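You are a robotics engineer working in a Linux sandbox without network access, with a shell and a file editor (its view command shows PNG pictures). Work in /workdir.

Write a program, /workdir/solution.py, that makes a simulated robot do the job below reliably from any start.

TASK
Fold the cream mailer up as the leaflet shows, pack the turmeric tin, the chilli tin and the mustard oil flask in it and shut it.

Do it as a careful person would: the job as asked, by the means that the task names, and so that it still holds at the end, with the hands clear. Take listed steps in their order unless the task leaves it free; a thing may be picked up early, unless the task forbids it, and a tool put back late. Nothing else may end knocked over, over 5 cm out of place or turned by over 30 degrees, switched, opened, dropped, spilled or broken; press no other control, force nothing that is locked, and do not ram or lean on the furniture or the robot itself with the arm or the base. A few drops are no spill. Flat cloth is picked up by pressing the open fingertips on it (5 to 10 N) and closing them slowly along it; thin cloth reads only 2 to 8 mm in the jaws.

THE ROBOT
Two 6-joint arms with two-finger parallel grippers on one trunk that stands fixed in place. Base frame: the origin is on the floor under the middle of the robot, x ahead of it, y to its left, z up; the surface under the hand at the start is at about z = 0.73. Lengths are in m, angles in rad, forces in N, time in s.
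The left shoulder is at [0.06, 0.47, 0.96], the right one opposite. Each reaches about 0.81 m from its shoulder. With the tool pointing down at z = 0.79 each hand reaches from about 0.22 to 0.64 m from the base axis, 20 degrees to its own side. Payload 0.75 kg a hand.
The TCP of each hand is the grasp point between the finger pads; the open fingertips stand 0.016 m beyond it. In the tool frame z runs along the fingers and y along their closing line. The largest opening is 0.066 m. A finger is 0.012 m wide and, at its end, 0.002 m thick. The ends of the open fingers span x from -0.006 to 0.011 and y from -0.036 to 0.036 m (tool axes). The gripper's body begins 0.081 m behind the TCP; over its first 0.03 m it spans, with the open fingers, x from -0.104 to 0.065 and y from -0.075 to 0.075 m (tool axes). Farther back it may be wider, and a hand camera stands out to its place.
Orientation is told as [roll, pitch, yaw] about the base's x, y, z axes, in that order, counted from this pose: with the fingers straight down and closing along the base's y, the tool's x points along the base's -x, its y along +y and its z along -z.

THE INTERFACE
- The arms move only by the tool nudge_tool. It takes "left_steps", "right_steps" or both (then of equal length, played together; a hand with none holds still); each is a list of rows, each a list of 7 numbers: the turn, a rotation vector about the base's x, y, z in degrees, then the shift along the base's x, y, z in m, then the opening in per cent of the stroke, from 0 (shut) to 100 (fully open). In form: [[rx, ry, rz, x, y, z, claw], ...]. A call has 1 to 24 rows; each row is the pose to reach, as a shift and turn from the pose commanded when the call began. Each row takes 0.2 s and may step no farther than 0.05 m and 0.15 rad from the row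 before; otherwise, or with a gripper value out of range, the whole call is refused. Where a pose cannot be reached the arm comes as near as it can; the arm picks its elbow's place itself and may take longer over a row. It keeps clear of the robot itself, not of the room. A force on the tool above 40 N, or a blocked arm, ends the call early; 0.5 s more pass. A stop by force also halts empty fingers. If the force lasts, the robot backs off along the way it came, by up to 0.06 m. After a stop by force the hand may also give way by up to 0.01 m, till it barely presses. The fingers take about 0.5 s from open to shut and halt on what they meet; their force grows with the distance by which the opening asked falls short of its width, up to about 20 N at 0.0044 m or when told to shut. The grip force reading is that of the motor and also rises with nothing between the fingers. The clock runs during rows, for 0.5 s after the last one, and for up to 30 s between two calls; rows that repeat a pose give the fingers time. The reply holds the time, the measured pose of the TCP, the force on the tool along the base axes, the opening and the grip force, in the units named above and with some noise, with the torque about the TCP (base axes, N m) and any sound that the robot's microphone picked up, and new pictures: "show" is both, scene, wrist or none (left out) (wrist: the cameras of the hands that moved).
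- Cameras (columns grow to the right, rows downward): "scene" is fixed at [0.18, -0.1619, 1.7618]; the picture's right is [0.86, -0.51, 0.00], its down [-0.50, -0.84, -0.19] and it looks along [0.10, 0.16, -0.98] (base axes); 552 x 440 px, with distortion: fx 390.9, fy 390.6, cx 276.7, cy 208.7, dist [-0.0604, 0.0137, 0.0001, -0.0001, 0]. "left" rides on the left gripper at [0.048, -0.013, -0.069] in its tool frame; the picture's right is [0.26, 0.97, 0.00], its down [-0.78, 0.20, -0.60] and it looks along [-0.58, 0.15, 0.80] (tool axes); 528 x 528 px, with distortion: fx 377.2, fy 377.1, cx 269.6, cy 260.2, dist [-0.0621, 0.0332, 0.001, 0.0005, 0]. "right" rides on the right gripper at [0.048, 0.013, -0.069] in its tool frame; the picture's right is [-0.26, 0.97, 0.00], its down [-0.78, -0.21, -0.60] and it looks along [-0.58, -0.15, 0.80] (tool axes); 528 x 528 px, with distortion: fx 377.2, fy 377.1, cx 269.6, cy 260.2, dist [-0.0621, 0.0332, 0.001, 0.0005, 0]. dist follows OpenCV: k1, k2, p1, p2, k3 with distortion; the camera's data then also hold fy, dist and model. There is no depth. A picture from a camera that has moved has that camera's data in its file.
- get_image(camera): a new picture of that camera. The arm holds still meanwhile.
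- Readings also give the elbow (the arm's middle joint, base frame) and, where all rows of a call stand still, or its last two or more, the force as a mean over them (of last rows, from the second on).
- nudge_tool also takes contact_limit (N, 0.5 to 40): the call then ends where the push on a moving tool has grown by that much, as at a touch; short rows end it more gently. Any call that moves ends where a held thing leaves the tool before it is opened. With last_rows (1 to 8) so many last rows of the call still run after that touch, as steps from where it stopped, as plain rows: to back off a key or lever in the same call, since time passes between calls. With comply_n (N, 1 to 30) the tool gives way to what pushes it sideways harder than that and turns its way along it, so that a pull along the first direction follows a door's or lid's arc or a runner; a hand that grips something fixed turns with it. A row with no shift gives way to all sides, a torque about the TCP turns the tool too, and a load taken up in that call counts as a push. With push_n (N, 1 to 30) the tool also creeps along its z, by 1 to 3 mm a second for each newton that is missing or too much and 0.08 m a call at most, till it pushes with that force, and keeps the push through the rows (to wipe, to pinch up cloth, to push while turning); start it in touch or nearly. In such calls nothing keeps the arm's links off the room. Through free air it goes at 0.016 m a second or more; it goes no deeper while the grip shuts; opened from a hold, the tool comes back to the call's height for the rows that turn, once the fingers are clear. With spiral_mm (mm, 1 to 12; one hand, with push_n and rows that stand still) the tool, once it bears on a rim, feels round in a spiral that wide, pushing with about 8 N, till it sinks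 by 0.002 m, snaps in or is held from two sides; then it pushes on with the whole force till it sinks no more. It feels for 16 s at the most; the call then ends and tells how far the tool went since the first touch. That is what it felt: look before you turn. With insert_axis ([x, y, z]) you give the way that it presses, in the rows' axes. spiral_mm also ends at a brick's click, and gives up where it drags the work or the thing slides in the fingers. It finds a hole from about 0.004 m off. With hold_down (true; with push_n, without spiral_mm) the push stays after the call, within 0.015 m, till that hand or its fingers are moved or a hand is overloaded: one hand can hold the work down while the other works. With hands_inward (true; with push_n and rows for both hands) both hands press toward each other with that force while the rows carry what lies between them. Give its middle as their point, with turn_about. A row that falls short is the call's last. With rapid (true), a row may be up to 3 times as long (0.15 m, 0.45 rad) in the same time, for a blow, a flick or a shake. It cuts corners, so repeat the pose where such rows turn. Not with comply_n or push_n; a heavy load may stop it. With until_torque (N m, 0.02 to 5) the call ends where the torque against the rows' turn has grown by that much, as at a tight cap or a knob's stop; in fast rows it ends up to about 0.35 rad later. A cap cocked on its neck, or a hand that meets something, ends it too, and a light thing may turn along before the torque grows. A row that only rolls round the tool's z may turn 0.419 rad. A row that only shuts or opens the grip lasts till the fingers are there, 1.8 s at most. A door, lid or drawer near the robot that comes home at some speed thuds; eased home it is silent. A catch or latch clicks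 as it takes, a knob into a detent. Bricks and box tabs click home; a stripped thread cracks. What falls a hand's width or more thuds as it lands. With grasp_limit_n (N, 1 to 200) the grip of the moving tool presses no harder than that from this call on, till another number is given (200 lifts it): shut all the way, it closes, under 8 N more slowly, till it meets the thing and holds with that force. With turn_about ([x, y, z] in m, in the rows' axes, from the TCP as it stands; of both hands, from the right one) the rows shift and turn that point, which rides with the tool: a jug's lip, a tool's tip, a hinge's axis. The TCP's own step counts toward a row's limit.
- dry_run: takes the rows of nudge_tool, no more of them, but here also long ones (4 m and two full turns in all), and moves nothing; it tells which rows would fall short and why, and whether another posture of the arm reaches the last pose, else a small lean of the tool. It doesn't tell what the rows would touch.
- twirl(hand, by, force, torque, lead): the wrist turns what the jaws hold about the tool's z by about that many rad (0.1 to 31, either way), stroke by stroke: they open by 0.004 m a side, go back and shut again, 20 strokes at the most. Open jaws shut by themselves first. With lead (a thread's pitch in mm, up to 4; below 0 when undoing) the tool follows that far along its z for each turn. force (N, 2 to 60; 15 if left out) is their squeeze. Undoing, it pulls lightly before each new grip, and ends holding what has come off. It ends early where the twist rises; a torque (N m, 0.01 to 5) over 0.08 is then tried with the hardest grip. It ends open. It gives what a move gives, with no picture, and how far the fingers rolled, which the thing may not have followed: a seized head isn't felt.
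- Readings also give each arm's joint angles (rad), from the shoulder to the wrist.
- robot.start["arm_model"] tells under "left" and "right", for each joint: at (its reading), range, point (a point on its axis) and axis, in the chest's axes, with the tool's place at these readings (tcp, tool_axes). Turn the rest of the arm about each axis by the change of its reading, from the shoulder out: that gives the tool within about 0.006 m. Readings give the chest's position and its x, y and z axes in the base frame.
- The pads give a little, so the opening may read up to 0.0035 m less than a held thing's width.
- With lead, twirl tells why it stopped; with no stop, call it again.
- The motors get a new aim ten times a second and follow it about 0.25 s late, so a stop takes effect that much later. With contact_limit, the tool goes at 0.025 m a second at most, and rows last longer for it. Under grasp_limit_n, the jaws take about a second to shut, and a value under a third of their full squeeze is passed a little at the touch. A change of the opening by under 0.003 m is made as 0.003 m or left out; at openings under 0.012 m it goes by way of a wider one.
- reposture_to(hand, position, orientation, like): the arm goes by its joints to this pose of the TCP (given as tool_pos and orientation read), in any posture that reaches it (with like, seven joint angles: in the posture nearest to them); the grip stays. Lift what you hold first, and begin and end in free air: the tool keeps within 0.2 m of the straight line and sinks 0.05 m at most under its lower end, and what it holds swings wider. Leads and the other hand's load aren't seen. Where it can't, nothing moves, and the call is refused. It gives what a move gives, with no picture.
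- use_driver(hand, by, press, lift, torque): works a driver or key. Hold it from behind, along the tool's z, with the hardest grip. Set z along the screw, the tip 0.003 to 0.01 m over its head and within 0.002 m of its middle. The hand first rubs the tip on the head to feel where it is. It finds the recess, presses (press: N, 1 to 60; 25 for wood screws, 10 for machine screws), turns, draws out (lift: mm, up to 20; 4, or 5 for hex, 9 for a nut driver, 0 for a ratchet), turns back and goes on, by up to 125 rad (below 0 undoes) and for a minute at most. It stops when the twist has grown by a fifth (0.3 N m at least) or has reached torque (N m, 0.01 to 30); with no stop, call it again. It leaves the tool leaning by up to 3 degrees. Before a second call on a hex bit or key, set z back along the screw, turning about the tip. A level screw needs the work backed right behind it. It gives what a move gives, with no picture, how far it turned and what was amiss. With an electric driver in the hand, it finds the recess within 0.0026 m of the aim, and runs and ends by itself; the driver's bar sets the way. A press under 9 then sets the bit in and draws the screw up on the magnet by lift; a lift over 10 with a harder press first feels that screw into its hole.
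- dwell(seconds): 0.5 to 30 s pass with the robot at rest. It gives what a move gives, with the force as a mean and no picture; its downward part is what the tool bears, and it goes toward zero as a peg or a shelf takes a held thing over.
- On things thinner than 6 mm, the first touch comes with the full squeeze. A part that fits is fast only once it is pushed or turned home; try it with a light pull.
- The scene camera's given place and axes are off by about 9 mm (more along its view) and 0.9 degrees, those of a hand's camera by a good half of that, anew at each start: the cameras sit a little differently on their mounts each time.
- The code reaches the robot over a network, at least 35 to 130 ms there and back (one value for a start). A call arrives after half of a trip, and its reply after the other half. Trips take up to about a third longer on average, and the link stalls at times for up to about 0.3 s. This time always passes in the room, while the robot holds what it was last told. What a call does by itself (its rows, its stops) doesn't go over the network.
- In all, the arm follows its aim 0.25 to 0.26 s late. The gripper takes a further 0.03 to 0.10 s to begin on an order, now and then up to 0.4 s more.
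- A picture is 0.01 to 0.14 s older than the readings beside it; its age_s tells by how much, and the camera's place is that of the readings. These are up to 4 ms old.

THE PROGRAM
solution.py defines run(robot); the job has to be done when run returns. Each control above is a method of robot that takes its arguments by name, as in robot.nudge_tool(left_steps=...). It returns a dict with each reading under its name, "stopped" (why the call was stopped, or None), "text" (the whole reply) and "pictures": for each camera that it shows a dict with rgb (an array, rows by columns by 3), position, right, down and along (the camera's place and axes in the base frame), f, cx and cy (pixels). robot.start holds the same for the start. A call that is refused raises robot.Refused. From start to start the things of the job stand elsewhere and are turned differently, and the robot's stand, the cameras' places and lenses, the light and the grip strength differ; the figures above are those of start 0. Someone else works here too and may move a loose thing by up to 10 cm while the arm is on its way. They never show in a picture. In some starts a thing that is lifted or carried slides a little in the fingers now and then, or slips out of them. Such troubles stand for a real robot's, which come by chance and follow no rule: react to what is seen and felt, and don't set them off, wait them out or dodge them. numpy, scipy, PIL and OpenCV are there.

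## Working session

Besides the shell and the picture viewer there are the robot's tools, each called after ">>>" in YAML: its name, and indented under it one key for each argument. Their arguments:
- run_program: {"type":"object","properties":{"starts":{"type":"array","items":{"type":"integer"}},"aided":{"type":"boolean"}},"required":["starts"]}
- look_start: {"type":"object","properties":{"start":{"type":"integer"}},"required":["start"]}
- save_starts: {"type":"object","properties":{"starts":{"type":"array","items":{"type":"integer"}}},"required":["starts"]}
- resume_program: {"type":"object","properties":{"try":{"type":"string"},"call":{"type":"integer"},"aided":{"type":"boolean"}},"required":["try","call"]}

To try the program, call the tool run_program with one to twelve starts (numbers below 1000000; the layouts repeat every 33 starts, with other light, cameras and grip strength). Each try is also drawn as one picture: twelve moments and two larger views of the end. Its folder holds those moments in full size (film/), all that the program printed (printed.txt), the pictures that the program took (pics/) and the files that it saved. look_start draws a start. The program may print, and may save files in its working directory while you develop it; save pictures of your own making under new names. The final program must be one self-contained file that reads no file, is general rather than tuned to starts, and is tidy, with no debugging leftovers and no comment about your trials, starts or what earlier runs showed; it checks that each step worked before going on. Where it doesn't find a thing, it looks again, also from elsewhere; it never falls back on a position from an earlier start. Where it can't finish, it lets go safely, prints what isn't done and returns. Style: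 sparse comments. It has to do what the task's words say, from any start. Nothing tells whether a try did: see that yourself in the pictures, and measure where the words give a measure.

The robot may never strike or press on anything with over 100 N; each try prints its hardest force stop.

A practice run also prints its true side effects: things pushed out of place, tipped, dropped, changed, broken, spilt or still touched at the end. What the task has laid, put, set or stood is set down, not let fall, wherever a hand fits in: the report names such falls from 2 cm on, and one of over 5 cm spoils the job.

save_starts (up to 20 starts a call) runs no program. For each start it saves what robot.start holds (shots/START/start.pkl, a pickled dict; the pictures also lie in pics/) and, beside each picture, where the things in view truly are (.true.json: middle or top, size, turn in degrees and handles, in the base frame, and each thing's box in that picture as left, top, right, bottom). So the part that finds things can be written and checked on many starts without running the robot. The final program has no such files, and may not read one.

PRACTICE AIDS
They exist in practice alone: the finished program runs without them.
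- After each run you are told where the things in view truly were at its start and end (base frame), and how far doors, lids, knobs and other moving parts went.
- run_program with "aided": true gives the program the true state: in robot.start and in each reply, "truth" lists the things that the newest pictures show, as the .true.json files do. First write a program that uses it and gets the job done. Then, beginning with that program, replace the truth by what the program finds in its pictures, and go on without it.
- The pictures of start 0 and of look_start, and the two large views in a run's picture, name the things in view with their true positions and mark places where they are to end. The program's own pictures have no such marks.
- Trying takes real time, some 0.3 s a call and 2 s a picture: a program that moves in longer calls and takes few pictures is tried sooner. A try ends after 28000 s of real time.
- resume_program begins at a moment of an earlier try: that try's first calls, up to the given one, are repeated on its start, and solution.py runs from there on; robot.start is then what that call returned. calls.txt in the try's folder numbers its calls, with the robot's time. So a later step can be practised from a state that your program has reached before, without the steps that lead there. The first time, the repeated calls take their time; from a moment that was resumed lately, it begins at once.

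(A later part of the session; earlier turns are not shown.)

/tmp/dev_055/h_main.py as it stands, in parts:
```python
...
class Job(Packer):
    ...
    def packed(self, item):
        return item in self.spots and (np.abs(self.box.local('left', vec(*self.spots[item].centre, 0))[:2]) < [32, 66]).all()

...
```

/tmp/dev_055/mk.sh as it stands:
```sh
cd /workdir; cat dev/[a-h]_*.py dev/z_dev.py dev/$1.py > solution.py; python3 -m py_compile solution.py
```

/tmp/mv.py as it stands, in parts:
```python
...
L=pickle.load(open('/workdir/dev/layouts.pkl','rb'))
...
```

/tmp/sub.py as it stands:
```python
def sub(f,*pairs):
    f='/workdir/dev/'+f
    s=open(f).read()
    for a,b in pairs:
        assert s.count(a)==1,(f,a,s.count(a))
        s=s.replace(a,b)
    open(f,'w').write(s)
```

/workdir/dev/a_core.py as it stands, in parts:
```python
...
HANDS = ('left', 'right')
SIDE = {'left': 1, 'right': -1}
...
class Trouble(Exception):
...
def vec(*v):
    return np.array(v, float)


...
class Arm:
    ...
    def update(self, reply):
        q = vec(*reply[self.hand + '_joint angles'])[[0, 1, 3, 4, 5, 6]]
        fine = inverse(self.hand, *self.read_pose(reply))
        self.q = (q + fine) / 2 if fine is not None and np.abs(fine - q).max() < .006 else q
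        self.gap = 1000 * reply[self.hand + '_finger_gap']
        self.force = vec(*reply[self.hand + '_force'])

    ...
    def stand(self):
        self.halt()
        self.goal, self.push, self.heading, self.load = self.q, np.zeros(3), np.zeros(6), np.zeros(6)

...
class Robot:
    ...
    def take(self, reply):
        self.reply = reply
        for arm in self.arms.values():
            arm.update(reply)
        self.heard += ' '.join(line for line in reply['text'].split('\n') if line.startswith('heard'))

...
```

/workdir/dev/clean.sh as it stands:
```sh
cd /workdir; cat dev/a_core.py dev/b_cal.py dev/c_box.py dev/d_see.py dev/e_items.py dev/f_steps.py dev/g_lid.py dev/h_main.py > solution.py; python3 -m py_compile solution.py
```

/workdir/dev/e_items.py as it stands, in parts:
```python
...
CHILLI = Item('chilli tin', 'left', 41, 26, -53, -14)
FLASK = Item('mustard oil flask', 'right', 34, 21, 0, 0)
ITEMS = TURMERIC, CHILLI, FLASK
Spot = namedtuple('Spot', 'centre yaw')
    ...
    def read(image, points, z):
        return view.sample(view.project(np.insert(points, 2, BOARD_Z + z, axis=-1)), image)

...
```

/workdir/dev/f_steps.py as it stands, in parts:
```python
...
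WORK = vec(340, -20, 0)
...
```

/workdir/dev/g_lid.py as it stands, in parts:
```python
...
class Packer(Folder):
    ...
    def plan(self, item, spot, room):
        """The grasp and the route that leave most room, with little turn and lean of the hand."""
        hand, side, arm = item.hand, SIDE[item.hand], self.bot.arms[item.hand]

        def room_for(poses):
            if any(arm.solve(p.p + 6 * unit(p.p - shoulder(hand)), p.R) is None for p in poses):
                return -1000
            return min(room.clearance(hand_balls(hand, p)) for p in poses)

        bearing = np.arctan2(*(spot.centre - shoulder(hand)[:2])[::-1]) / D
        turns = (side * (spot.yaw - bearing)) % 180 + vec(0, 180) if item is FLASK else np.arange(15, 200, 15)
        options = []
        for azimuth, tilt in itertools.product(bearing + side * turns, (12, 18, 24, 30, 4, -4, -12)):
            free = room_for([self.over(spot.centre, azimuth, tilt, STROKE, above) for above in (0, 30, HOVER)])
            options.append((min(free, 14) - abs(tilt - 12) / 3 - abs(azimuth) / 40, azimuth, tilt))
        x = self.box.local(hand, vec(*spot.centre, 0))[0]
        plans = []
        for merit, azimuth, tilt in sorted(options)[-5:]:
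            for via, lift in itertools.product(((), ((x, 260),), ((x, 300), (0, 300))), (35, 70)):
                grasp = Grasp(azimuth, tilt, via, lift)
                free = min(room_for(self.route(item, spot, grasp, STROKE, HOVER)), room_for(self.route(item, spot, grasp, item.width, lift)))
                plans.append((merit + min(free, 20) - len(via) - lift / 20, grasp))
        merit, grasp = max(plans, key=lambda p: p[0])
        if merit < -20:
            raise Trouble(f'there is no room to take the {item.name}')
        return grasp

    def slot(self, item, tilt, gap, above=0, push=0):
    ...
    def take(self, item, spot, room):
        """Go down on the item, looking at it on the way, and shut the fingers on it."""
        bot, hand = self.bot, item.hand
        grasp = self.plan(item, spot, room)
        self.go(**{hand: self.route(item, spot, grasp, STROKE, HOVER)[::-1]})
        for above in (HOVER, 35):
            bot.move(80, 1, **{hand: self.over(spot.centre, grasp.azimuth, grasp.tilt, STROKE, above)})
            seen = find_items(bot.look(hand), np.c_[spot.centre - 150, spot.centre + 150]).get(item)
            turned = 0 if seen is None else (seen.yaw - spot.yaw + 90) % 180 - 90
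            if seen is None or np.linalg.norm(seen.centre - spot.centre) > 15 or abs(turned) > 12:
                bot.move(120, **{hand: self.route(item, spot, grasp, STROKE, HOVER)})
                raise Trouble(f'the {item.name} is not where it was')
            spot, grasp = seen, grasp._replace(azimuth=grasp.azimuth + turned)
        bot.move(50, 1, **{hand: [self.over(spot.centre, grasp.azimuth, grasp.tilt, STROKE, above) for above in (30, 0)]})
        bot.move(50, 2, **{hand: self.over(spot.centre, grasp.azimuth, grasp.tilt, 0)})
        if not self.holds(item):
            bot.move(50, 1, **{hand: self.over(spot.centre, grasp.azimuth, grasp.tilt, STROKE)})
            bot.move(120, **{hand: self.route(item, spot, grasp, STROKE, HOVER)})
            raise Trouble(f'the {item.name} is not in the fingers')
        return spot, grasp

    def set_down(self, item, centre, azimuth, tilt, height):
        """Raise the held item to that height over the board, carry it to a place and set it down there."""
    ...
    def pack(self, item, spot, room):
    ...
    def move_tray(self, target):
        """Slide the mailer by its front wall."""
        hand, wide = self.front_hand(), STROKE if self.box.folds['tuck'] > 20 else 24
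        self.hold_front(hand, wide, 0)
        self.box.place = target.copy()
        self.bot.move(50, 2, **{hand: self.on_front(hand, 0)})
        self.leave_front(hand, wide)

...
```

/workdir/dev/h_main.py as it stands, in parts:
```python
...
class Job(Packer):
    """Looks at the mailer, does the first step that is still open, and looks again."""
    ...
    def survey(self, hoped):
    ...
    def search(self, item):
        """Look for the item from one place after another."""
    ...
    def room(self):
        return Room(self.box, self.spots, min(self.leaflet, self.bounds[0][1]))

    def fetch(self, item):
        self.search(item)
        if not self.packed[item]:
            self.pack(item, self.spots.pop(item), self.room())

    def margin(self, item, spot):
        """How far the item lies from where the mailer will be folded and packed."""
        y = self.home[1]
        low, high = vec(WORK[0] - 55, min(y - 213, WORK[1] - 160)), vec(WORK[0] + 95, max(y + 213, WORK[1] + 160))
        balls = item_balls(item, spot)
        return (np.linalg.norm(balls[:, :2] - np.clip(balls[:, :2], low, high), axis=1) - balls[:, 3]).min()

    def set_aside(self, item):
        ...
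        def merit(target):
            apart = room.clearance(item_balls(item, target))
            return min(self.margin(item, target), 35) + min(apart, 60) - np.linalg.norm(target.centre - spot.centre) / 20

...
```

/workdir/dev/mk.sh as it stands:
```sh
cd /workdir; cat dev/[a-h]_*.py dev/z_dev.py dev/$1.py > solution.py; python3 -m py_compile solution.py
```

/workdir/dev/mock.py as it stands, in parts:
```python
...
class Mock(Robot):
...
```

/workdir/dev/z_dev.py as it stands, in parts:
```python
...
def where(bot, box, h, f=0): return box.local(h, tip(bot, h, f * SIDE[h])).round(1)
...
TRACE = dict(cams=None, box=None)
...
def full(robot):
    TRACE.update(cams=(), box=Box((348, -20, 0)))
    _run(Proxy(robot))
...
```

```bash
cd /workdir; python3 - <<'E'
exec(open('/tmp/sub.py').read())
sub('g_lid.py',
('"""The grasp and the route that leave most room, with little turn and lean of the hand."""','"""The grasp and route that leave most room with little turn and lean of the hand, and their merit."""'),
("(12, 18, 24, 30, 4, -4, -12)","(12, 18, 24, 30, 38, 4, -4, -12)"),
("""        merit, grasp = max(plans, key=lambda p: p[0])
        if merit < -20:
            raise Trouble(f'there is no room to take the {item.name}')
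        return grasp
""","""        return max(plans, key=lambda p: p[0])
"""),
("""        grasp = self.plan(item, spot, room)
""","""        merit, grasp = self.plan(item, spot, room)
        if merit < -25:
            raise Trouble(f'there is no room to take the {item.name}')
"""))
sub('h_main.py',
("""        if not self.packed[item]:
            self.pack(item, self.spots.pop(item), self.room())
""","""        if self.packed[item]:
            return
        spot = self.spots.pop(item)
        if self.plan(item, spot, self.room())[0] > 0:
            self.pack(item, spot, self.room())
        else:
            # Behind the tray, the lid is in the hand's way.
            self.move_tray(WORK - [0, 105 * SIDE[item.hand], 0])
            self.survey({})
            self.search(item)
            self.set_aside(item)
"""))
E
cat > /tmp/mv3.py <<'E'
exec(open('/tmp/mv.py').read().split("def one")[0])
def one(k):
    rng=np.random.default_rng(k); l=L[k%33]; box=mk((*(WORK[:2]+rng.uniform(-10,10,2)),rng.uniform(-2,2)))
    for h in HANDS: box.folds.update(dict.fromkeys((f'{h} {p}' for p in ('outer','top','inner','front ear','back ear')),89.7))
    box.folds.update(front=88.5,back=89)
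    J=Job(Mock(box),box,None,l['m'][0]+280); J.home=vec(WORK[0],l['m'][1],0); J.bounds=(180,l['m'][0]+290),(0,0)
    sp={it:Spot(l['m']+l[c],l['fy']*(it is FLASK)) for it,c in zip(ITEMS,'tcf')}; J.spots={o:s for o,s in sp.items() if J.margin(o,s)>=0}; out=[]
    for it in list(J.spots):
        s=J.spots.pop(it); m,g=J.plan(it,s,J.room()); out.append((round(m),k%33,it.name,s.centre.tolist(),g.tilt))
    return out
if __name__=='__main__':
    with Pool(2) as P: R=sorted(sum(P.map(one,range(132),4),[]))
    print(len(R),Counter(r[4] for r in R)); [print(r) for r in R[:14]]; print([r for r in R if r[4]==38][:9])
E
export OMP_NUM_THREADS=1 OPENBLAS_NUM_THREADS=1; python3 /tmp/mv3.py; cat dev/e15.py; grep -E "^SEEN" runs/073_start21[78]/printed.txt | cut -c1-150 | sed -n '8,11p;22,25p'
```

```text
352 Counter({12: 338, 24: 4, 18: 4, -12: 3, 4: 2, -4: 1})
(8, 5, 'chilli tin', [478.0, 59.0], -12)
(11, 5, 'chilli tin', [478.0, 59.0], -12)
(19, 5, 'chilli tin', [478.0, 59.0], -12)
(22, 5, 'chilli tin', [478.0, 59.0], -4)
(25, 14, 'chilli tin', [571.0, 42.0], 24)
(26, 8, 'chilli tin', [490.0, 113.0], 4)
(27, 3, 'mustard oil flask', [437.0, -322.0], 12)
(27, 3, 'mustard oil flask', [437.0, -322.0], 12)
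(27, 3, 'mustard oil flask', [437.0, -322.0], 12)
(27, 3, 'mustard oil flask', [437.0, -322.0], 12)
(27, 14, 'chilli tin', [571.0, 42.0], 24)
(27, 14, 'chilli tin', [571.0, 42.0], 24)
(27, 14, 'chilli tin', [571.0, 42.0], 24)
(27, 20, 'mustard oil flask', [456.0, -320.0], 12)
[]
def fine_steps():
    mv = Robot.move
    def fine(self, speed=100., settle=0, holding=False, **paths):
        if len(paths) == 1 and isinstance(next(iter(paths.values())), list) and sys._getframe(1).f_code.co_name != 'go':
            (h, ps), = paths.items()
            for p in ps: mv(self, speed, settle, holding, **{h: p})
        else: mv(self, speed, settle, holding, **paths)
    Robot.move = fine
def run(robot):
    job = resume(robot, '067_start128/ck_303.pkl', ('scene', 'left', 'right'))
    fine_steps()
    job.shut('left')
    job.survey({'lid': 90, 'tuck': 89})
runs/073_start217/printed.txt:SEEN[161] t354 336,-19,0.7 (341,-15,1,tilt0) LFE90/90 LBE94/94 LOW29/28 LWT25/34 LIW13/6 t:-9,252 c:174,315/179,321 m:3,
runs/073_start217/printed.txt:SEEN[181] t402 334,-20,-0.7 (339,-16,0,tilt0) t:-13,253 c:169,320/173,326 m:12,-320/19,-318
runs/073_start217/printed.txt:SEEN[198] t444 334,-20,-0.7 (339,-16,0,tilt0) t:-4,50/1,55 c:168,320/173,326 m:12,-320/19,-318
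runs/073_start217/printed.txt:SEEN[216] t489 334,-20,-0.7 (339,-16,0,tilt0) t:-4,50/1,55 c:-3,-52/1,-47 m:12,-320/19,-318
runs/073_start218/printed.txt:SEEN[121] t259 337,-17,-1.5 (336,-18,-1,tilt0) FW84 BW82 LFE90/90 LBE95 LOW35/27 LWT11/34 LIW15/6 RFE90/90 RBE93/93 t:55
runs/073_start218/printed.txt:SEEN[144] t309 337,-15,-1.5 (335,-17,-1,tilt0) FW83 BW82 LFE90/90 LBE95 LOW33/27 LWT13/34 LIW17/6 RFE90/90 RBE93/93 ROW2
runs/073_start218/printed.txt:SEEN[164] t356 335,-12,-0.3 (334,-14,0,tilt0) LFE90/90 LBE95/94 LOW31/27 LWT14/34 LIW18/6 t:65,361 c:243,285 m:122,-306
runs/073_start218/printed.txt:SEEN[185] t405 333,-13,-1.9 (331,-15,-2,tilt0) t:57,365 c:237,293 m:133,-300
```

```bash
cd /workdir; cat > dev/e17.py <<'E'
def run(robot):
    seed = int(1e4 * abs(robot.start['left_tool_pos'][0] + 7 * robot.start['right_tool_pos'][1] + 31 * robot.start['left_tool_pos'][2]))
    rng = np.random.default_rng(seed); state = dict(drop=None, done=set(), stage=rng.random() < .5)
    play, pack, fetch = Robot.play, Job.pack, Job.fetch
    def dropping(self, orders, holding):
        if not holding or state['drop'] is None: return play(self, orders, holding)
        k = max(2, int(len(orders) * state['drop'])); state['drop'] = None
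        play(self, orders[:k], True); last = orders[k - 1]; (h, p), = last.items(); gap = self.arms[h].gap
        play(self, [{h: p._replace(gap=gap + 7)}] * 4, False)
        print('induced: drop at', where(self, TRACE['box'], h)); play(self, [last] * 3, False)
        for arm in self.arms.values(): arm.stand()
        raise Trouble('a move ended early: induced drop')
    def packing(self, item, spot, room):
        if item not in state['done'] and rng.random() < .6: state['drop'] = rng.uniform(.1, 1)
        state['done'].add(item)
        try: pack(self, item, spot, room)
        finally: state['drop'] = None
    def fetching(self, item):
        if item is CHILLI and state['stage']:
            state['stage'] = False
            target = vec(*[(452, 46), (514, 15), (506, 7), (440, 40), (475, 20), (535, -5)][rng.integers(6)]); print('induced: staged at', target)
            self.move_tray(WORK - [0, 105, 0]); self.survey({}); self.search(item); spot = self.spots.pop(item)
            _, g = self.plan(item, Spot(target, 0), self.room()); self.take(item, spot, self.room())
            self.set_down(item, target, g.azimuth, g.tilt, 45); self.tries['move the tray'] -= 1; self.tries['pack the chilli tin'] -= 1
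        else: fetch(self, item)
    Robot.play, Job.pack, Job.fetch = dropping, packing, fetching
    full(robot)
    print(' ' * 2600, 'end')
E
sh dev/mk.sh e17
```

```text
(no output)
```

>>> run_program:
  starts: [397,402,403,404,405,408,409,411]
  aided: true

```text
start 397: the program ran to its end; ended at 886 s after 382 calls; force stops 0; side effects: none; picture: runs/075_start397/film.png
truly, at the start (base frame, m): cream mailer middle [0.348, -0.02, 0.743], turned -90.0 degrees; turmeric tin middle [0.336, 0.246, 0.755], turned 111.0 degrees; cream mailer inside top [0.352, -0.02, 0.744], turned -90.0 degrees; chilli tin middle [0.528, 0.273, 0.755], turned -65.0 degrees; mustard oil flask middle [0.405, -0.39, 0.752], turned 63.0 degrees; cream mailer right outer wall middle [0.348, -0.137, 0.743], turned to 0.0 degrees (shut 90.0, open 0.0); cream mailer right wall top middle [0.348, -0.165, 0.743], turned to -0.0 degrees (shut 90.0, open 0.0); cream mailer right front ear middle [0.273, -0.13, 0.743], turned to -0.0 degrees (shut 90.0, open 0.0); cream mailer right inner wall middle [0.348, -0.193, 0.743], turned to -0.0 degrees (shut 90.0, open 0.0); cream mailer right back ear middle [0.423, -0.13, 0.743], turned to 0.0 degrees (shut 90.0, open 0.0); cream mailer front wall middle [0.271, -0.02, 0.743], turned to 0.0 degrees (shut 90.0, open 0.0); cream mailer back wall middle [0.425, -0.02, 0.743], turned to -0.0 degrees (shut 90.0, open 0.0); blue styling board middle [0.413, -0.02, 0.736], turned -90.0 degrees; cream mailer right lid wing middle [0.502, -0.121, 0.743], turned to 0.0 degrees (shut 90.0, open 0.0); cream mailer left inner wall middle [0.348, 0.153, 0.743], turned to -0.0 degrees (shut 90.0, open 0.0); cream mailer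 left wall top middle [0.348, 0.125, 0.743], turned to -0.0 degrees (shut 90.0, open 0.0)
truly, at the end (base frame, m): cream mailer right wall top middle [0.342, -0.109, 0.795], turned to 88.4 degrees (shut 90.0, open 0.0); cream mailer left wall top middle [0.336, 0.068, 0.795], turned to 96.6 degrees (shut 90.0, open 0.0); cream mailer right outer wall middle [0.342, -0.111, 0.769], turned to 89.5 degrees (shut 90.0, open 0.0); cream mailer left outer wall middle [0.336, 0.071, 0.769], turned to 89.5 degrees (shut 90.0, open 0.0); cream mailer right lid wing middle [0.341, -0.102, 0.774], turned to 91.3 degrees (shut 90.0, open 0.0); cream mailer left lid wing middle [0.335, 0.061, 0.774], turned to 93.3 degrees (shut 90.0, open 0.0); cream mailer right inner wall middle [0.342, -0.106, 0.77], turned to 90.8 degrees (shut 90.0, open 0.0); cream mailer left inner wall middle [0.336, 0.066, 0.769], turned to 82.6 degrees (shut 90.0, open 0.0); cream mailer lid middle [0.339, -0.02, 0.793], turned to 90.8 degrees (shut 90.0, open 0.0); cream mailer front wall middle [0.288, -0.022, 0.769], turned to 89.0 degrees (shut 90.0, open 0.0); cream mailer tuck flap middle [0.29, -0.022, 0.768], turned to 88.8 degrees (shut 90.0, open 0.0); cream mailer back wall middle [0.389, -0.019, 0.769], turned to 91.5 degrees (shut 90.0, open 0.0); blue styling board middle [0.413, -0.02, 0.736], turned -90.0 degrees; red towel middle [0.571, 0.478, 0.755], its own corners [[0.664, 0.406, 0.731], [0.557, 0.498, 0.731], [0.521, 0.412, 0.731], [0.651, 0.523, 0.731]], 21% lying open
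truly, parts that move: cream mailer right outer wall turns from 90 (shut) to 0 (open) degrees: 0 at the start, 0 to 90.9 on the way, 89.5 at the end; cream mailer right wall top turns from 90 (shut) to 0 (open) degrees: -0 at the start, -0 to 89.6 on the way, 88.4 at the end; cream mailer right front ear turns from 90 (shut) to 0 (open) degrees: -0 at the start, -26.8 to 164 on the way, 89.4 at the end; cream mailer right inner wall turns from 90 (shut) to 0 (open) degrees: -0 at the start, -0 to 106.9 on the way, 90.8 at the end; cream mailer right back ear turns from 90 (shut) to 0 (open) degrees: 0 at the start, -0.9 to 167.9 on the way, 89.5 at the end; cream mailer front wall turns from 90 (shut) to 0 (open) degrees: 0 at the start, 0 to 148.7 on the way, 89 at the end; cream mailer back wall turns from 90 (shut) to 0 (open) degrees: -0 at the start, -0.1 to 143 on the way, 91.5 at the end; cream mailer right lid wing turns from 90 (shut) to 0 (open) degrees: 0 at the start, -9.2 to 164.1 on the way, 91.3 at the end
                                                                                                                                                                                                                                                                                                                                                                                                                                                                                                                                                                                                                                                                                                                                                                                                                                                                                                                                                                                                                                                                                                                                                                                                                                                                                                                                                                                                                  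                                                                                                                                                                                                                                                                                                                                                                                                                                                                                                                                                                                                                                                                                                                                                                                                                                                                                                                                                                                                                                                                                                                                                                              end

start 402: the program ran to its end; ended at 1060 s after 471 calls; force stops 0; side effects: none; picture: runs/075_start402/film.png
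truly, at the start (base frame, m): cream mailer middle [0.398, -0.02, 0.743], turned -90.0 degrees; turmeric tin middle [0.483, 0.236, 0.755], turned 112.0 degrees; cream mailer inside top [0.402, -0.02, 0.744], turned -90.0 degrees; chilli tin middle [0.591, 0.256, 0.755], turned -99.0 degrees; mustard oil flask middle [0.441, -0.3, 0.752], turned -21.0 degrees; cream mailer right front ear middle [0.323, -0.13, 0.743], turned to -0.0 degrees (shut 90.0, open 0.0); cream mailer right wall top middle [0.398, -0.165, 0.743], turned to -0.0 degrees (shut 90.0, open 0.0); cream mailer right outer wall middle [0.398, -0.137, 0.743], turned to 0.0 degrees (shut 90.0, open 0.0); cream mailer right inner wall middle [0.398, -0.193, 0.743], turned to -0.0 degrees (shut 90.0, open 0.0); cream mailer front wall middle [0.321, -0.02, 0.743], turned to 0.0 degrees (shut 90.0, open 0.0); cream mailer right back ear middle [0.473, -0.13, 0.743], turned to 0.0 degrees (shut 90.0, open 0.0); cream mailer left front ear middle [0.323, 0.09, 0.743], turned to -0.0 degrees (shut 90.0, open 0.0); cream mailer back wall middle [0.475, -0.02, 0.743], turned to -0.0 degrees (shut 90.0, open 0.0); blue styling board middle [0.463, -0.02, 0.736], turned -90.0 degrees; cream mailer left outer wall middle [0.398, 0.097, 0.743], turned to 0.0 degrees (shut 90.0, open 0.0); cream mailer left wall top middle [0.398, 0.125, 0.743], turned to -0.0 degrees (shut 90.0, open 0.0)
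truly, at the end (base frame, m): cream mailer left wall top middle [0.334, 0.075, 0.795], turned to 96.7 degrees (shut 90.0, open 0.0); cream mailer right wall top middle [0.334, -0.103, 0.795], turned to 86.3 degrees (shut 90.0, open 0.0); cream mailer left outer wall middle [0.334, 0.077, 0.769], turned to 89.5 degrees (shut 90.0, open 0.0); cream mailer right outer wall middle [0.334, -0.105, 0.769], turned to 89.5 degrees (shut 90.0, open 0.0); cream mailer left lid wing middle [0.333, 0.067, 0.774], turned to 93.0 degrees (shut 90.0, open 0.0); cream mailer right lid wing middle [0.333, -0.096, 0.774], turned to 92.0 degrees (shut 90.0, open 0.0); cream mailer right inner wall middle [0.334, -0.1, 0.77], turned to 92.9 degrees (shut 90.0, open 0.0); cream mailer left inner wall middle [0.334, 0.072, 0.769], turned to 82.4 degrees (shut 90.0, open 0.0); cream mailer lid middle [0.334, -0.014, 0.793], turned to 90.8 degrees (shut 90.0, open 0.0); cream mailer back wall middle [0.385, -0.014, 0.769], turned to 91.5 degrees (shut 90.0, open 0.0); cream mailer tuck flap middle [0.285, -0.014, 0.768], turned to 88.8 degrees (shut 90.0, open 0.0); cream mailer front wall middle [0.283, -0.014, 0.769], turned to 89.0 degrees (shut 90.0, open 0.0); blue styling board middle [0.463, -0.02, 0.736], turned -90.0 degrees
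truly, parts that move: cream mailer right front ear turns from 90 (shut) to 0 (open) degrees: -0 at the start, -22 to 161.2 on the way, 89.4 at the end; cream mailer right wall top turns from 90 (shut) to 0 (open) degrees: -0 at the start, -0.5 to 88.5 on the way, 86.3 at the end; cream mailer right outer wall turns from 90 (shut) to 0 (open) degrees: 0 at the start, 0 to 90.7 on the way, 89.5 at the end; cream mailer right inner wall turns from 90 (shut) to 0 (open) degrees: -0 at the start, -0.5 to 107.6 on the way, 92.9 at the end; cream mailer front wall turns from 90 (shut) to 0 (open) degrees: 0 at the start, 0 to 147 on the way, 89 at the end; cream mailer right back ear turns from 90 (shut) to 0 (open) degrees: 0 at the start, -0.8 to 166.4 on the way, 89.5 at the end; cream mailer left front ear turns from 90 (shut) to 0 (open) degrees: -0 at the start, -22 to 160.6 on the way, 89.4 at the end; cream mailer back wall turns from 90 (shut) to 0 (open) degrees: -0 at the start, -0 to 143.1 on the way, 91.5 at the end
                                                                                                                                                                                                                                                                                                                                                                                                                                                                                                                                                                                                                                                                                                                                                                                                                                                                                                                                                                                                                                                                                                                                                                                                                                                                                                                                                                                                                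                                                                                                                                                                                                                                                                                                                                                                                                                                                                                                                                                                                                                                                                                                                                                                                                                                                                                                                                                                                                                                                                                                                                                                                end

start 403: the program ran to its end; ended at 934 s after 422 calls; force stops 0; side effects: none; picture: runs/075_start403/film.png
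truly, at the start (base frame, m): cream mailer middle [0.398, -0.02, 0.743], turned -90.0 degrees; turmeric tin middle [0.463, 0.267, 0.755], turned -93.0 degrees; cream mailer inside top [0.402, -0.02, 0.744], turned -90.0 degrees; chilli tin middle [0.616, 0.228, 0.755], turned 73.0 degrees; mustard oil flask middle [0.43, -0.362, 0.752], turned 120.0 degrees; cream mailer left front ear middle [0.323, 0.09, 0.743], turned to -0.0 degrees (shut 90.0, open 0.0); cream mailer left wall top middle [0.398, 0.125, 0.743], turned to -0.0 degrees (shut 90.0, open 0.0); cream mailer left inner wall middle [0.398, 0.153, 0.743], turned to -0.0 degrees (shut 90.0, open 0.0); cream mailer left outer wall middle [0.398, 0.097, 0.743], turned to 0.0 degrees (shut 90.0, open 0.0); cream mailer left back ear middle [0.473, 0.09, 0.743], turned to 0.0 degrees (shut 90.0, open 0.0); cream mailer front wall middle [0.321, -0.02, 0.743], turned to 0.0 degrees (shut 90.0, open 0.0); cream mailer right front ear middle [0.323, -0.13, 0.743], turned to -0.0 degrees (shut 90.0, open 0.0); cream mailer back wall middle [0.475, -0.02, 0.743], turned to -0.0 degrees (shut 90.0, open 0.0); blue styling board middle [0.463, -0.02, 0.736], turned -90.0 degrees; cream mailer left lid wing middle [0.552, 0.082, 0.743], turned to 0.0 degrees (shut 90.0, open 0.0); cream mailer right outer wall middle [0.398, -0.137, 0.743], turned to 0.0 degrees (shut 90.0, open 0.0)
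truly, at the end (base frame, m): cream mailer middle [0.338, -0.022, 0.743], turned -90.0 degrees; turmeric tin middle [0.344, 0.026, 0.757], turned -123.0 degrees; cream mailer inside top [0.342, -0.022, 0.744], turned -90.0 degrees; chilli tin middle [0.47, -0.07, 0.755], turned 37.0 degrees; mustard oil flask middle [0.43, -0.362, 0.752], turned 120.0 degrees; cream mailer right lid wing middle [0.389, -0.124, 0.846], turned to 0.9 degrees (shut 90.0, open 0.0); cream mailer left lid wing middle [0.388, 0.08, 0.846], turned to 1.2 degrees (shut 90.0, open 0.0); cream mailer tuck flap middle [0.389, -0.022, 0.918], turned to -0.0 degrees (shut 90.0, open 0.0); cream mailer right wall top middle [0.338, -0.111, 0.795], turned to 86.4 degrees (shut 90.0, open 0.0); cream mailer left wall top middle [0.338, 0.067, 0.795], turned to 88.2 degrees (shut 90.0, open 0.0); cream mailer right outer wall middle [0.338, -0.113, 0.769], turned to 89.5 degrees (shut 90.0, open 0.0); cream mailer left outer wall middle [0.338, 0.069, 0.769], turned to 89.5 degrees (shut 90.0, open 0.0); cream mailer right inner wall middle [0.338, -0.108, 0.77], turned to 92.8 degrees (shut 90.0, open 0.0); cream mailer left inner wall middle [0.338, 0.064, 0.77], turned to 91.0 degrees (shut 90.0, open 0.0); cream mailer right front ear middle [0.309, -0.111, 0.767], turned to 89.4 degrees (shut 90.0, open 0.0); cream mailer right back ear middle [0.367, -0.111, 0.767], turned to 89.4 degrees (shut 90.0, open 0.0)
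truly, parts that move: cream mailer left front ear turns from 90 (shut) to 0 (open) degrees: -0 at the start, -25.9 to 165.1 on the way, 89.4 at the end; cream mailer left wall top turns from 90 (shut) to 0 (open) degrees: -0 at the start, -1.4 to 103 on the way, 88.2 at the end; cream mailer left inner wall turns from 90 (shut) to 0 (open) degrees: -0 at the start, -0 to 105.6 on the way, 91 at the end; cream mailer left outer wall turns from 90 (shut) to 0 (open) degrees: 0 at the start, -1.5 to 90.5 on the way, 89.5 at the end; cream mailer left back ear turns from 90 (shut) to 0 (open) degrees: 0 at the start, -6.7 to 166.3 on the way, 89.4 at the end; cream mailer front wall turns from 90 (shut) to 0 (open) degrees: 0 at the start, 0 to 148.4 on the way, 89.9 at the end; cream mailer right front ear turns from 90 (shut) to 0 (open) degrees: -0 at the start, -25.9 to 160.2 on the way, 89.4 at the end; cream mailer back wall turns from 90 (shut) to 0 (open) degrees: -0 at the start, -0.1 to 143.5 on the way, 89.9 at the end
                                                                                                                                                                                                                                                                                                                                                                                                                                                                                                                                                                                                                                                                                                                                                                                                                                                                                                                                                                                                                                                                                                                                                                                                                                                                                                                                                                                                            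                                                                                                                                                                                                                                                                                                                                                                                                                                                                                                                                                                                                                                                                                                                                                                                                                                                                                                                                                                                                                                                                                                                                                                                    end

start 404: the program ran to its end; ended at 950 s after 452 calls; force stops 0; side effects: kit chilli was dropped, not set down; kit oil was dropped, not set down; chilli tin was let fall 6 cm into its place; mustard oil flask was let fall 5 cm into its place; picture: runs/075_start404/film.png
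truly, at the start (base frame, m): cream mailer middle [0.348, -0.07, 0.743], turned -90.0 degrees; turmeric tin middle [0.346, 0.185, 0.755], turned -146.0 degrees; cream mailer inside top [0.352, -0.07, 0.744], turned -90.0 degrees; chilli tin middle [0.49, 0.113, 0.755], turned -152.0 degrees; mustard oil flask middle [0.388, -0.37, 0.752], turned -95.0 degrees; cream mailer left inner wall middle [0.348, 0.103, 0.743], turned to -0.0 degrees (shut 90.0, open 0.0); cream mailer left wall top middle [0.348, 0.075, 0.743], turned to -0.0 degrees (shut 90.0, open 0.0); cream mailer left outer wall middle [0.348, 0.047, 0.743], turned to 0.0 degrees (shut 90.0, open 0.0); cream mailer left front ear middle [0.273, 0.041, 0.743], turned to -0.0 degrees (shut 90.0, open 0.0); cream mailer left back ear middle [0.423, 0.041, 0.743], turned to 0.0 degrees (shut 90.0, open 0.0); cream mailer left lid wing middle [0.502, 0.032, 0.743], turned to 0.0 degrees (shut 90.0, open 0.0); cream mailer front wall middle [0.271, -0.07, 0.743], turned to 0.0 degrees (shut 90.0, open 0.0); cream mailer back wall middle [0.425, -0.07, 0.743], turned to -0.0 degrees (shut 90.0, open 0.0); blue styling board middle [0.413, -0.07, 0.736], turned -90.0 degrees; cream mailer right wall top middle [0.348, -0.215, 0.743], turned to -0.0 degrees (shut 90.0, open 0.0); cream mailer right inner wall middle [0.348, -0.243, 0.743], turned to -0.0 degrees (shut 90.0, open 0.0)
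truly, at the end (base frame, m): cream mailer middle [0.337, -0.018, 0.743], turned -90.0 degrees; turmeric tin middle [0.333, 0.034, 0.757], turned -141.0 degrees; cream mailer inside top [0.341, -0.018, 0.744], turned -90.0 degrees; chilli tin middle [0.33, -0.018, 0.757], turned -127.0 degrees; mustard oil flask middle [0.327, -0.122, 0.759], turned 0.0 degrees; cream mailer left lid wing middle [0.389, 0.084, 0.846], turned to 1.3 degrees (shut 90.0, open 0.0); cream mailer right lid wing middle [0.389, -0.119, 0.846], turned to 1.2 degrees (shut 90.0, open 0.0); cream mailer tuck flap middle [0.39, -0.018, 0.918], turned to 0.0 degrees (shut 90.0, open 0.0); cream mailer right wall top middle [0.337, -0.107, 0.795], turned to 89.0 degrees (shut 90.0, open 0.0); cream mailer left wall top middle [0.337, 0.071, 0.795], turned to 90.4 degrees (shut 90.0, open 0.0); cream mailer right outer wall middle [0.337, -0.109, 0.769], turned to 89.5 degrees (shut 90.0, open 0.0); cream mailer left outer wall middle [0.337, 0.073, 0.769], turned to 89.5 degrees (shut 90.0, open 0.0); cream mailer right inner wall middle [0.337, -0.104, 0.77], turned to 90.2 degrees (shut 90.0, open 0.0); cream mailer left inner wall middle [0.337, 0.068, 0.77], turned to 88.8 degrees (shut 90.0, open 0.0); cream mailer right front ear middle [0.308, -0.106, 0.767], turned to 89.4 degrees (shut 90.0, open 0.0); cream mailer left back ear middle [0.367, 0.071, 0.768], turned to 89.4 degrees (shut 90.0, open 0.0)
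truly, parts that move: cream mailer left inner wall turns from 90 (shut) to 0 (open) degrees: -0 at the start, -0 to 106.4 on the way, 88.8 at the end; cream mailer left wall top turns from 90 (shut) to 0 (open) degrees: -0 at the start, -1.5 to 103.2 on the way, 90.4 at the end; cream mailer left outer wall turns from 90 (shut) to 0 (open) degrees: 0 at the start, -1.6 to 90.5 on the way, 89.5 at the end; cream mailer left front ear turns from 90 (shut) to 0 (open) degrees: -0 at the start, -24.1 to 161.5 on the way, 89.4 at the end; cream mailer left back ear turns from 90 (shut) to 0 (open) degrees: 0 at the start, -6.6 to 166.1 on the way, 89.4 at the end; cream mailer left lid wing turns from 90 (shut) to 0 (open) degrees: 0 at the start, 0 to 1.4 on the way, 1.3 at the end; cream mailer front wall turns from 90 (shut) to 0 (open) degrees: 0 at the start, 0 to 147.7 on the way, 89.9 at the end; cream mailer back wall turns from 90 (shut) to 0 (open) degrees: -0 at the start, -0 to 143.5 on the way, 89.4 at the end
                                                                                                                                                                                                                                                                                                                                                                                                                                                                                                                                                                                                                                                                                                                                                                                                                                                                                                                                                                                                                                                                                                                                                                                                                                                                                                                                                                                                                    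                                                                                                                                                                                                                                                                                                                                                                                                                                                                                                                                                                                                                                                                                                                                                                                                                                                                                                                                                                                                                                                                                                                                                                            end

start 405: the program ran to its end; ended at 732 s after 311 calls; force stops 0; side effects: none; picture: runs/075_start405/film.png
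truly, at the start (base frame, m): cream mailer middle [0.348, -0.02, 0.743], turned -90.0 degrees; turmeric tin middle [0.379, 0.365, 0.755], turned -5.0 degrees; cream mailer inside top [0.352, -0.02, 0.744], turned -90.0 degrees; chilli tin middle [0.509, 0.301, 0.755], turned -112.0 degrees; mustard oil flask middle [0.349, -0.306, 0.752], turned 153.0 degrees; cream mailer left inner wall middle [0.348, 0.153, 0.743], turned to -0.0 degrees (shut 90.0, open 0.0); cream mailer left wall top middle [0.348, 0.125, 0.743], turned to -0.0 degrees (shut 90.0, open 0.0); cream mailer right outer wall middle [0.348, -0.137, 0.743], turned to 0.0 degrees (shut 90.0, open 0.0); cream mailer right wall top middle [0.348, -0.165, 0.743], turned to -0.0 degrees (shut 90.0, open 0.0); cream mailer left outer wall middle [0.348, 0.097, 0.743], turned to 0.0 degrees (shut 90.0, open 0.0); cream mailer right front ear middle [0.273, -0.13, 0.743], turned to -0.0 degrees (shut 90.0, open 0.0); cream mailer left back ear middle [0.423, 0.09, 0.743], turned to 0.0 degrees (shut 90.0, open 0.0); cream mailer right inner wall middle [0.348, -0.193, 0.743], turned to -0.0 degrees (shut 90.0, open 0.0); cream mailer right back ear middle [0.423, -0.13, 0.743], turned to 0.0 degrees (shut 90.0, open 0.0); cream mailer left front ear middle [0.273, 0.09, 0.743], turned to -0.0 degrees (shut 90.0, open 0.0); cream mailer front wall middle [0.271, -0.02, 0.743], turned to 0.0 degrees (shut 90.0, open 0.0)
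truly, at the end (base frame, m): cream mailer right wall top middle [0.343, -0.111, 0.795], turned to 96.0 degrees (shut 90.0, open 0.0); cream mailer left wall top middle [0.34, 0.066, 0.795], turned to 96.6 degrees (shut 90.0, open 0.0); cream mailer right outer wall middle [0.343, -0.114, 0.769], turned to 89.5 degrees (shut 90.0, open 0.0); cream mailer right lid wing middle [0.342, -0.104, 0.774], turned to 92.8 degrees (shut 90.0, open 0.0); cream mailer right inner wall middle [0.343, -0.108, 0.769], turned to 83.2 degrees (shut 90.0, open 0.0); cream mailer left outer wall middle [0.34, 0.068, 0.769], turned to 89.5 degrees (shut 90.0, open 0.0); cream mailer left lid wing middle [0.339, 0.059, 0.774], turned to 92.6 degrees (shut 90.0, open 0.0); cream mailer left inner wall middle [0.34, 0.063, 0.769], turned to 82.5 degrees (shut 90.0, open 0.0); cream mailer lid middle [0.341, -0.023, 0.793], turned to 90.6 degrees (shut 90.0, open 0.0); cream mailer tuck flap middle [0.292, -0.023, 0.768], turned to 88.9 degrees (shut 90.0, open 0.0); cream mailer front wall middle [0.29, -0.024, 0.769], turned to 89.0 degrees (shut 90.0, open 0.0); cream mailer back wall middle [0.391, -0.022, 0.769], turned to 91.4 degrees (shut 90.0, open 0.0); blue styling board middle [0.413, -0.02, 0.736], turned -90.0 degrees; mailer leaflet middle [0.717, -0.085, 0.863], turned -90.0 degrees; red towel middle [0.571, 0.478, 0.755], its own corners [[0.664, 0.406, 0.731], [0.557, 0.498, 0.731], [0.521, 0.412, 0.731], [0.652, 0.522, 0.731]], 21% lying open
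truly, parts that move: cream mailer left inner wall turns from 90 (shut) to 0 (open) degrees: -0 at the start, -0 to 106.8 on the way, 82.5 at the end; cream mailer left wall top turns from 90 (shut) to 0 (open) degrees: -0 at the start, -1.4 to 103.2 on the way, 96.6 at the end; cream mailer right outer wall turns from 90 (shut) to 0 (open) degrees: 0 at the start, 0 to 91 on the way, 89.5 at the end; cream mailer right wall top turns from 90 (shut) to 0 (open) degrees: -0 at the start, -0 to 97.5 on the way, 96 at the end; cream mailer left outer wall turns from 90 (shut) to 0 (open) degrees: 0 at the start, -1.5 to 90.5 on the way, 89.5 at the end; cream mailer right front ear turns from 90 (shut) to 0 (open) degrees: -0 at the start, -27.2 to 163.5 on the way, 89.4 at the end; cream mailer left back ear turns from 90 (shut) to 0 (open) degrees: 0 at the start, -7.2 to 172 on the way, 89.4 at the end; cream mailer right inner wall turns from 90 (shut) to 0 (open) degrees: -0 at the start, -0 to 107.9 on the way, 83.2 at the end
                                                                                                                                                                                                                                                                                                                                                                                                                                                                                                                                                                                                                                                                                                                                                                                                                                                                                                                                                                                                                                                                                                                                                                                                                                                                                                                                                                                                        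                                                                                                                                                                                                                                                                                                                                                                                                                                                                                                                                                                                                                                                                                                                                                                                                                                                                                                                                                                                                                                                                                                                                                                                        end

start 408: the program ran to its end; ended at 1198 s after 573 calls; force stops 0; side effects: mustard oil flask was let fall 5 cm into its place; picture: runs/075_start408/film.png
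truly, at the start (base frame, m): cream mailer middle [0.348, -0.02, 0.743], turned -90.0 degrees; turmeric tin middle [0.402, 0.213, 0.755], turned 58.0 degrees; cream mailer inside top [0.352, -0.02, 0.744], turned -90.0 degrees; chilli tin middle [0.559, 0.23, 0.755], turned 90.0 degrees; mustard oil flask middle [0.467, -0.211, 0.752], turned 143.0 degrees; cream mailer left inner wall middle [0.348, 0.153, 0.743], turned to -0.0 degrees (shut 90.0, open 0.0); cream mailer left wall top middle [0.348, 0.125, 0.743], turned to -0.0 degrees (shut 90.0, open 0.0); cream mailer left back ear middle [0.423, 0.091, 0.743], turned to 0.0 degrees (shut 90.0, open 0.0); cream mailer right outer wall middle [0.348, -0.137, 0.743], turned to 0.0 degrees (shut 90.0, open 0.0); cream mailer left outer wall middle [0.348, 0.097, 0.743], turned to 0.0 degrees (shut 90.0, open 0.0); cream mailer right wall top middle [0.348, -0.165, 0.743], turned to -0.0 degrees (shut 90.0, open 0.0); cream mailer right front ear middle [0.273, -0.13, 0.743], turned to -0.0 degrees (shut 90.0, open 0.0); cream mailer right inner wall middle [0.348, -0.193, 0.743], turned to -0.0 degrees (shut 90.0, open 0.0); cream mailer right back ear middle [0.423, -0.13, 0.743], turned to 0.0 degrees (shut 90.0, open 0.0); cream mailer left lid wing middle [0.502, 0.082, 0.743], turned to 0.0 degrees (shut 90.0, open 0.0); cream mailer front wall middle [0.271, -0.02, 0.743], turned to 0.0 degrees (shut 90.0, open 0.0)
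truly, at the end (base frame, m): cream mailer middle [0.34, -0.022, 0.743], turned -90.0 degrees; turmeric tin middle [0.339, 0.028, 0.757], turned 53.0 degrees; cream mailer inside top [0.344, -0.022, 0.744], turned -90.0 degrees; chilli tin middle [0.336, -0.07, 0.757], turned 104.0 degrees; mustard oil flask middle [0.338, -0.026, 0.761], turned 175.0 degrees; cream mailer left lid wing middle [0.391, 0.079, 0.846], turned to 1.2 degrees (shut 90.0, open 0.0); cream mailer right lid wing middle [0.392, -0.124, 0.846], turned to 0.6 degrees (shut 90.0, open 0.0); cream mailer left wall top middle [0.34, 0.067, 0.795], turned to 88.2 degrees (shut 90.0, open 0.0); cream mailer tuck flap middle [0.392, -0.022, 0.918], turned to -0.0 degrees (shut 90.0, open 0.0); cream mailer right wall top middle [0.34, -0.111, 0.795], turned to 87.3 degrees (shut 90.0, open 0.0); cream mailer left outer wall middle [0.34, 0.069, 0.769], turned to 89.5 degrees (shut 90.0, open 0.0); cream mailer right outer wall middle [0.34, -0.113, 0.769], turned to 89.5 degrees (shut 90.0, open 0.0); cream mailer left inner wall middle [0.34, 0.064, 0.77], turned to 91.0 degrees (shut 90.0, open 0.0); cream mailer right inner wall middle [0.34, -0.108, 0.77], turned to 91.9 degrees (shut 90.0, open 0.0); cream mailer left front ear middle [0.311, 0.066, 0.767], turned to 89.4 degrees (shut 90.0, open 0.0); cream mailer left back ear middle [0.369, 0.066, 0.768], turned to 89.4 degrees (shut 90.0, open 0.0)
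truly, parts that move: cream mailer left inner wall turns from 90 (shut) to 0 (open) degrees: -0 at the start, -0 to 107.3 on the way, 91 at the end; cream mailer left wall top turns from 90 (shut) to 0 (open) degrees: -0 at the start, -1.5 to 102.9 on the way, 88.2 at the end; cream mailer left back ear turns from 90 (shut) to 0 (open) degrees: 0 at the start, -6.7 to 166.9 on the way, 89.4 at the end; cream mailer right outer wall turns from 90 (shut) to 0 (open) degrees: 0 at the start, 0 to 90.7 on the way, 89.5 at the end; cream mailer left outer wall turns from 90 (shut) to 0 (open) degrees: 0 at the start, -1.5 to 90.5 on the way, 89.5 at the end; cream mailer right wall top turns from 90 (shut) to 0 (open) degrees: -0 at the start, -0.7 to 91.6 on the way, 87.3 at the end; cream mailer right front ear turns from 90 (shut) to 0 (open) degrees: -0 at the start, -26.4 to 160.8 on the way, 89.4 at the end; cream mailer right inner wall turns from 90 (shut) to 0 (open) degrees: -0 at the start, -0.7 to 107.5 on the way, 91.9 at the end
                                                                                                                                                                                                                                                                                                                                                                                                                                                                                                                                                                                                                                                                                                                                                                                                                                                                                                                                                                                                                                                                                                                                                                                                                                                                                                                                                                                                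                                                                                                                                                                                                                                                                                                                                                                                                                                                                                                                                                                                                                                                                                                                                                                                                                                                                                                                                                                                                                                                                                                                                                                                                end

start 409: the program ran to its end; ended at 734 s after 318 calls; force stops 0; side effects: none; picture: runs/075_start409/film.png
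truly, at the start (base frame, m): cream mailer middle [0.348, -0.12, 0.743], turned -90.0 degrees; turmeric tin middle [0.326, 0.19, 0.755], turned 124.0 degrees; cream mailer inside top [0.352, -0.12, 0.744], turned -90.0 degrees; chilli tin middle [0.552, 0.222, 0.755], turned -127.0 degrees; mustard oil flask middle [0.353, -0.387, 0.752], turned -80.0 degrees; cream mailer right outer wall middle [0.348, -0.237, 0.743], turned to 0.0 degrees (shut 90.0, open 0.0); cream mailer right back ear middle [0.423, -0.23, 0.743], turned to 0.0 degrees (shut 90.0, open 0.0); cream mailer right wall top middle [0.348, -0.265, 0.743], turned to -0.0 degrees (shut 90.0, open 0.0); cream mailer back wall middle [0.425, -0.12, 0.743], turned to -0.0 degrees (shut 90.0, open 0.0); cream mailer right inner wall middle [0.348, -0.293, 0.743], turned to -0.0 degrees (shut 90.0, open 0.0); cream mailer right front ear middle [0.273, -0.23, 0.743], turned to -0.0 degrees (shut 90.0, open 0.0); blue styling board middle [0.413, -0.12, 0.736], turned -90.0 degrees; cream mailer front wall middle [0.271, -0.12, 0.743], turned to 0.0 degrees (shut 90.0, open 0.0); cream mailer left inner wall middle [0.348, 0.053, 0.743], turned to -0.0 degrees (shut 90.0, open 0.0); cream mailer right lid wing middle [0.502, -0.222, 0.743], turned to 0.0 degrees (shut 90.0, open 0.0); cream mailer left wall top middle [0.348, 0.025, 0.743], turned to -0.0 degrees (shut 90.0, open 0.0)
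truly, at the end (base frame, m): cream mailer right wall top middle [0.341, -0.106, 0.795], turned to 88.4 degrees (shut 90.0, open 0.0); cream mailer left wall top middle [0.33, 0.071, 0.795], turned to 95.6 degrees (shut 90.0, open 0.0); cream mailer right outer wall middle [0.341, -0.109, 0.769], turned to 89.5 degrees (shut 90.0, open 0.0); cream mailer left outer wall middle [0.33, 0.073, 0.769], turned to 89.5 degrees (shut 90.0, open 0.0); cream mailer right lid wing middle [0.339, -0.1, 0.774], turned to 91.9 degrees (shut 90.0, open 0.0); cream mailer left lid wing middle [0.33, 0.064, 0.774], turned to 91.8 degrees (shut 90.0, open 0.0); cream mailer right inner wall middle [0.341, -0.104, 0.77], turned to 90.8 degrees (shut 90.0, open 0.0); cream mailer left inner wall middle [0.33, 0.068, 0.769], turned to 83.6 degrees (shut 90.0, open 0.0); blue styling board middle [0.413, -0.12, 0.736], turned -90.0 degrees; cream mailer lid middle [0.335, -0.018, 0.793], turned to 90.8 degrees (shut 90.0, open 0.0); cream mailer back wall middle [0.386, -0.015, 0.769], turned to 91.5 degrees (shut 90.0, open 0.0); cream mailer front wall middle [0.284, -0.021, 0.769], turned to 89.0 degrees (shut 90.0, open 0.0); cream mailer tuck flap middle [0.286, -0.021, 0.768], turned to 88.8 degrees (shut 90.0, open 0.0); red towel middle [0.571, 0.378, 0.755], its own corners [[0.664, 0.306, 0.731], [0.557, 0.398, 0.731], [0.521, 0.312, 0.731], [0.652, 0.422, 0.731]], 21% lying open; mailer leaflet middle [0.761, -0.098, 0.863], turned -88.0 degrees
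truly, parts that move: cream mailer right outer wall turns from 90 (shut) to 0 (open) degrees: 0 at the start, 0 to 90.8 on the way, 89.5 at the end; cream mailer right back ear turns from 90 (shut) to 0 (open) degrees: 0 at the start, -1 to 165.5 on the way, 89.5 at the end; cream mailer right wall top turns from 90 (shut) to 0 (open) degrees: -0 at the start, -0 to 90.4 on the way, 88.4 at the end; cream mailer back wall turns from 90 (shut) to 0 (open) degrees: -0 at the start, -0 to 143.8 on the way, 91.5 at the end; cream mailer right inner wall turns from 90 (shut) to 0 (open) degrees: -0 at the start, -0 to 107.7 on the way, 90.8 at the end; cream mailer right front ear turns from 90 (shut) to 0 (open) degrees: -0 at the start, -25.4 to 162.2 on the way, 89.4 at the end; cream mailer front wall turns from 90 (shut) to 0 (open) degrees: 0 at the start, 0 to 148.2 on the way, 89 at the end; cream mailer left inner wall turns from 90 (shut) to 0 (open) degrees: -0 at the start, -0 to 108.5 on the way, 83.6 at the end
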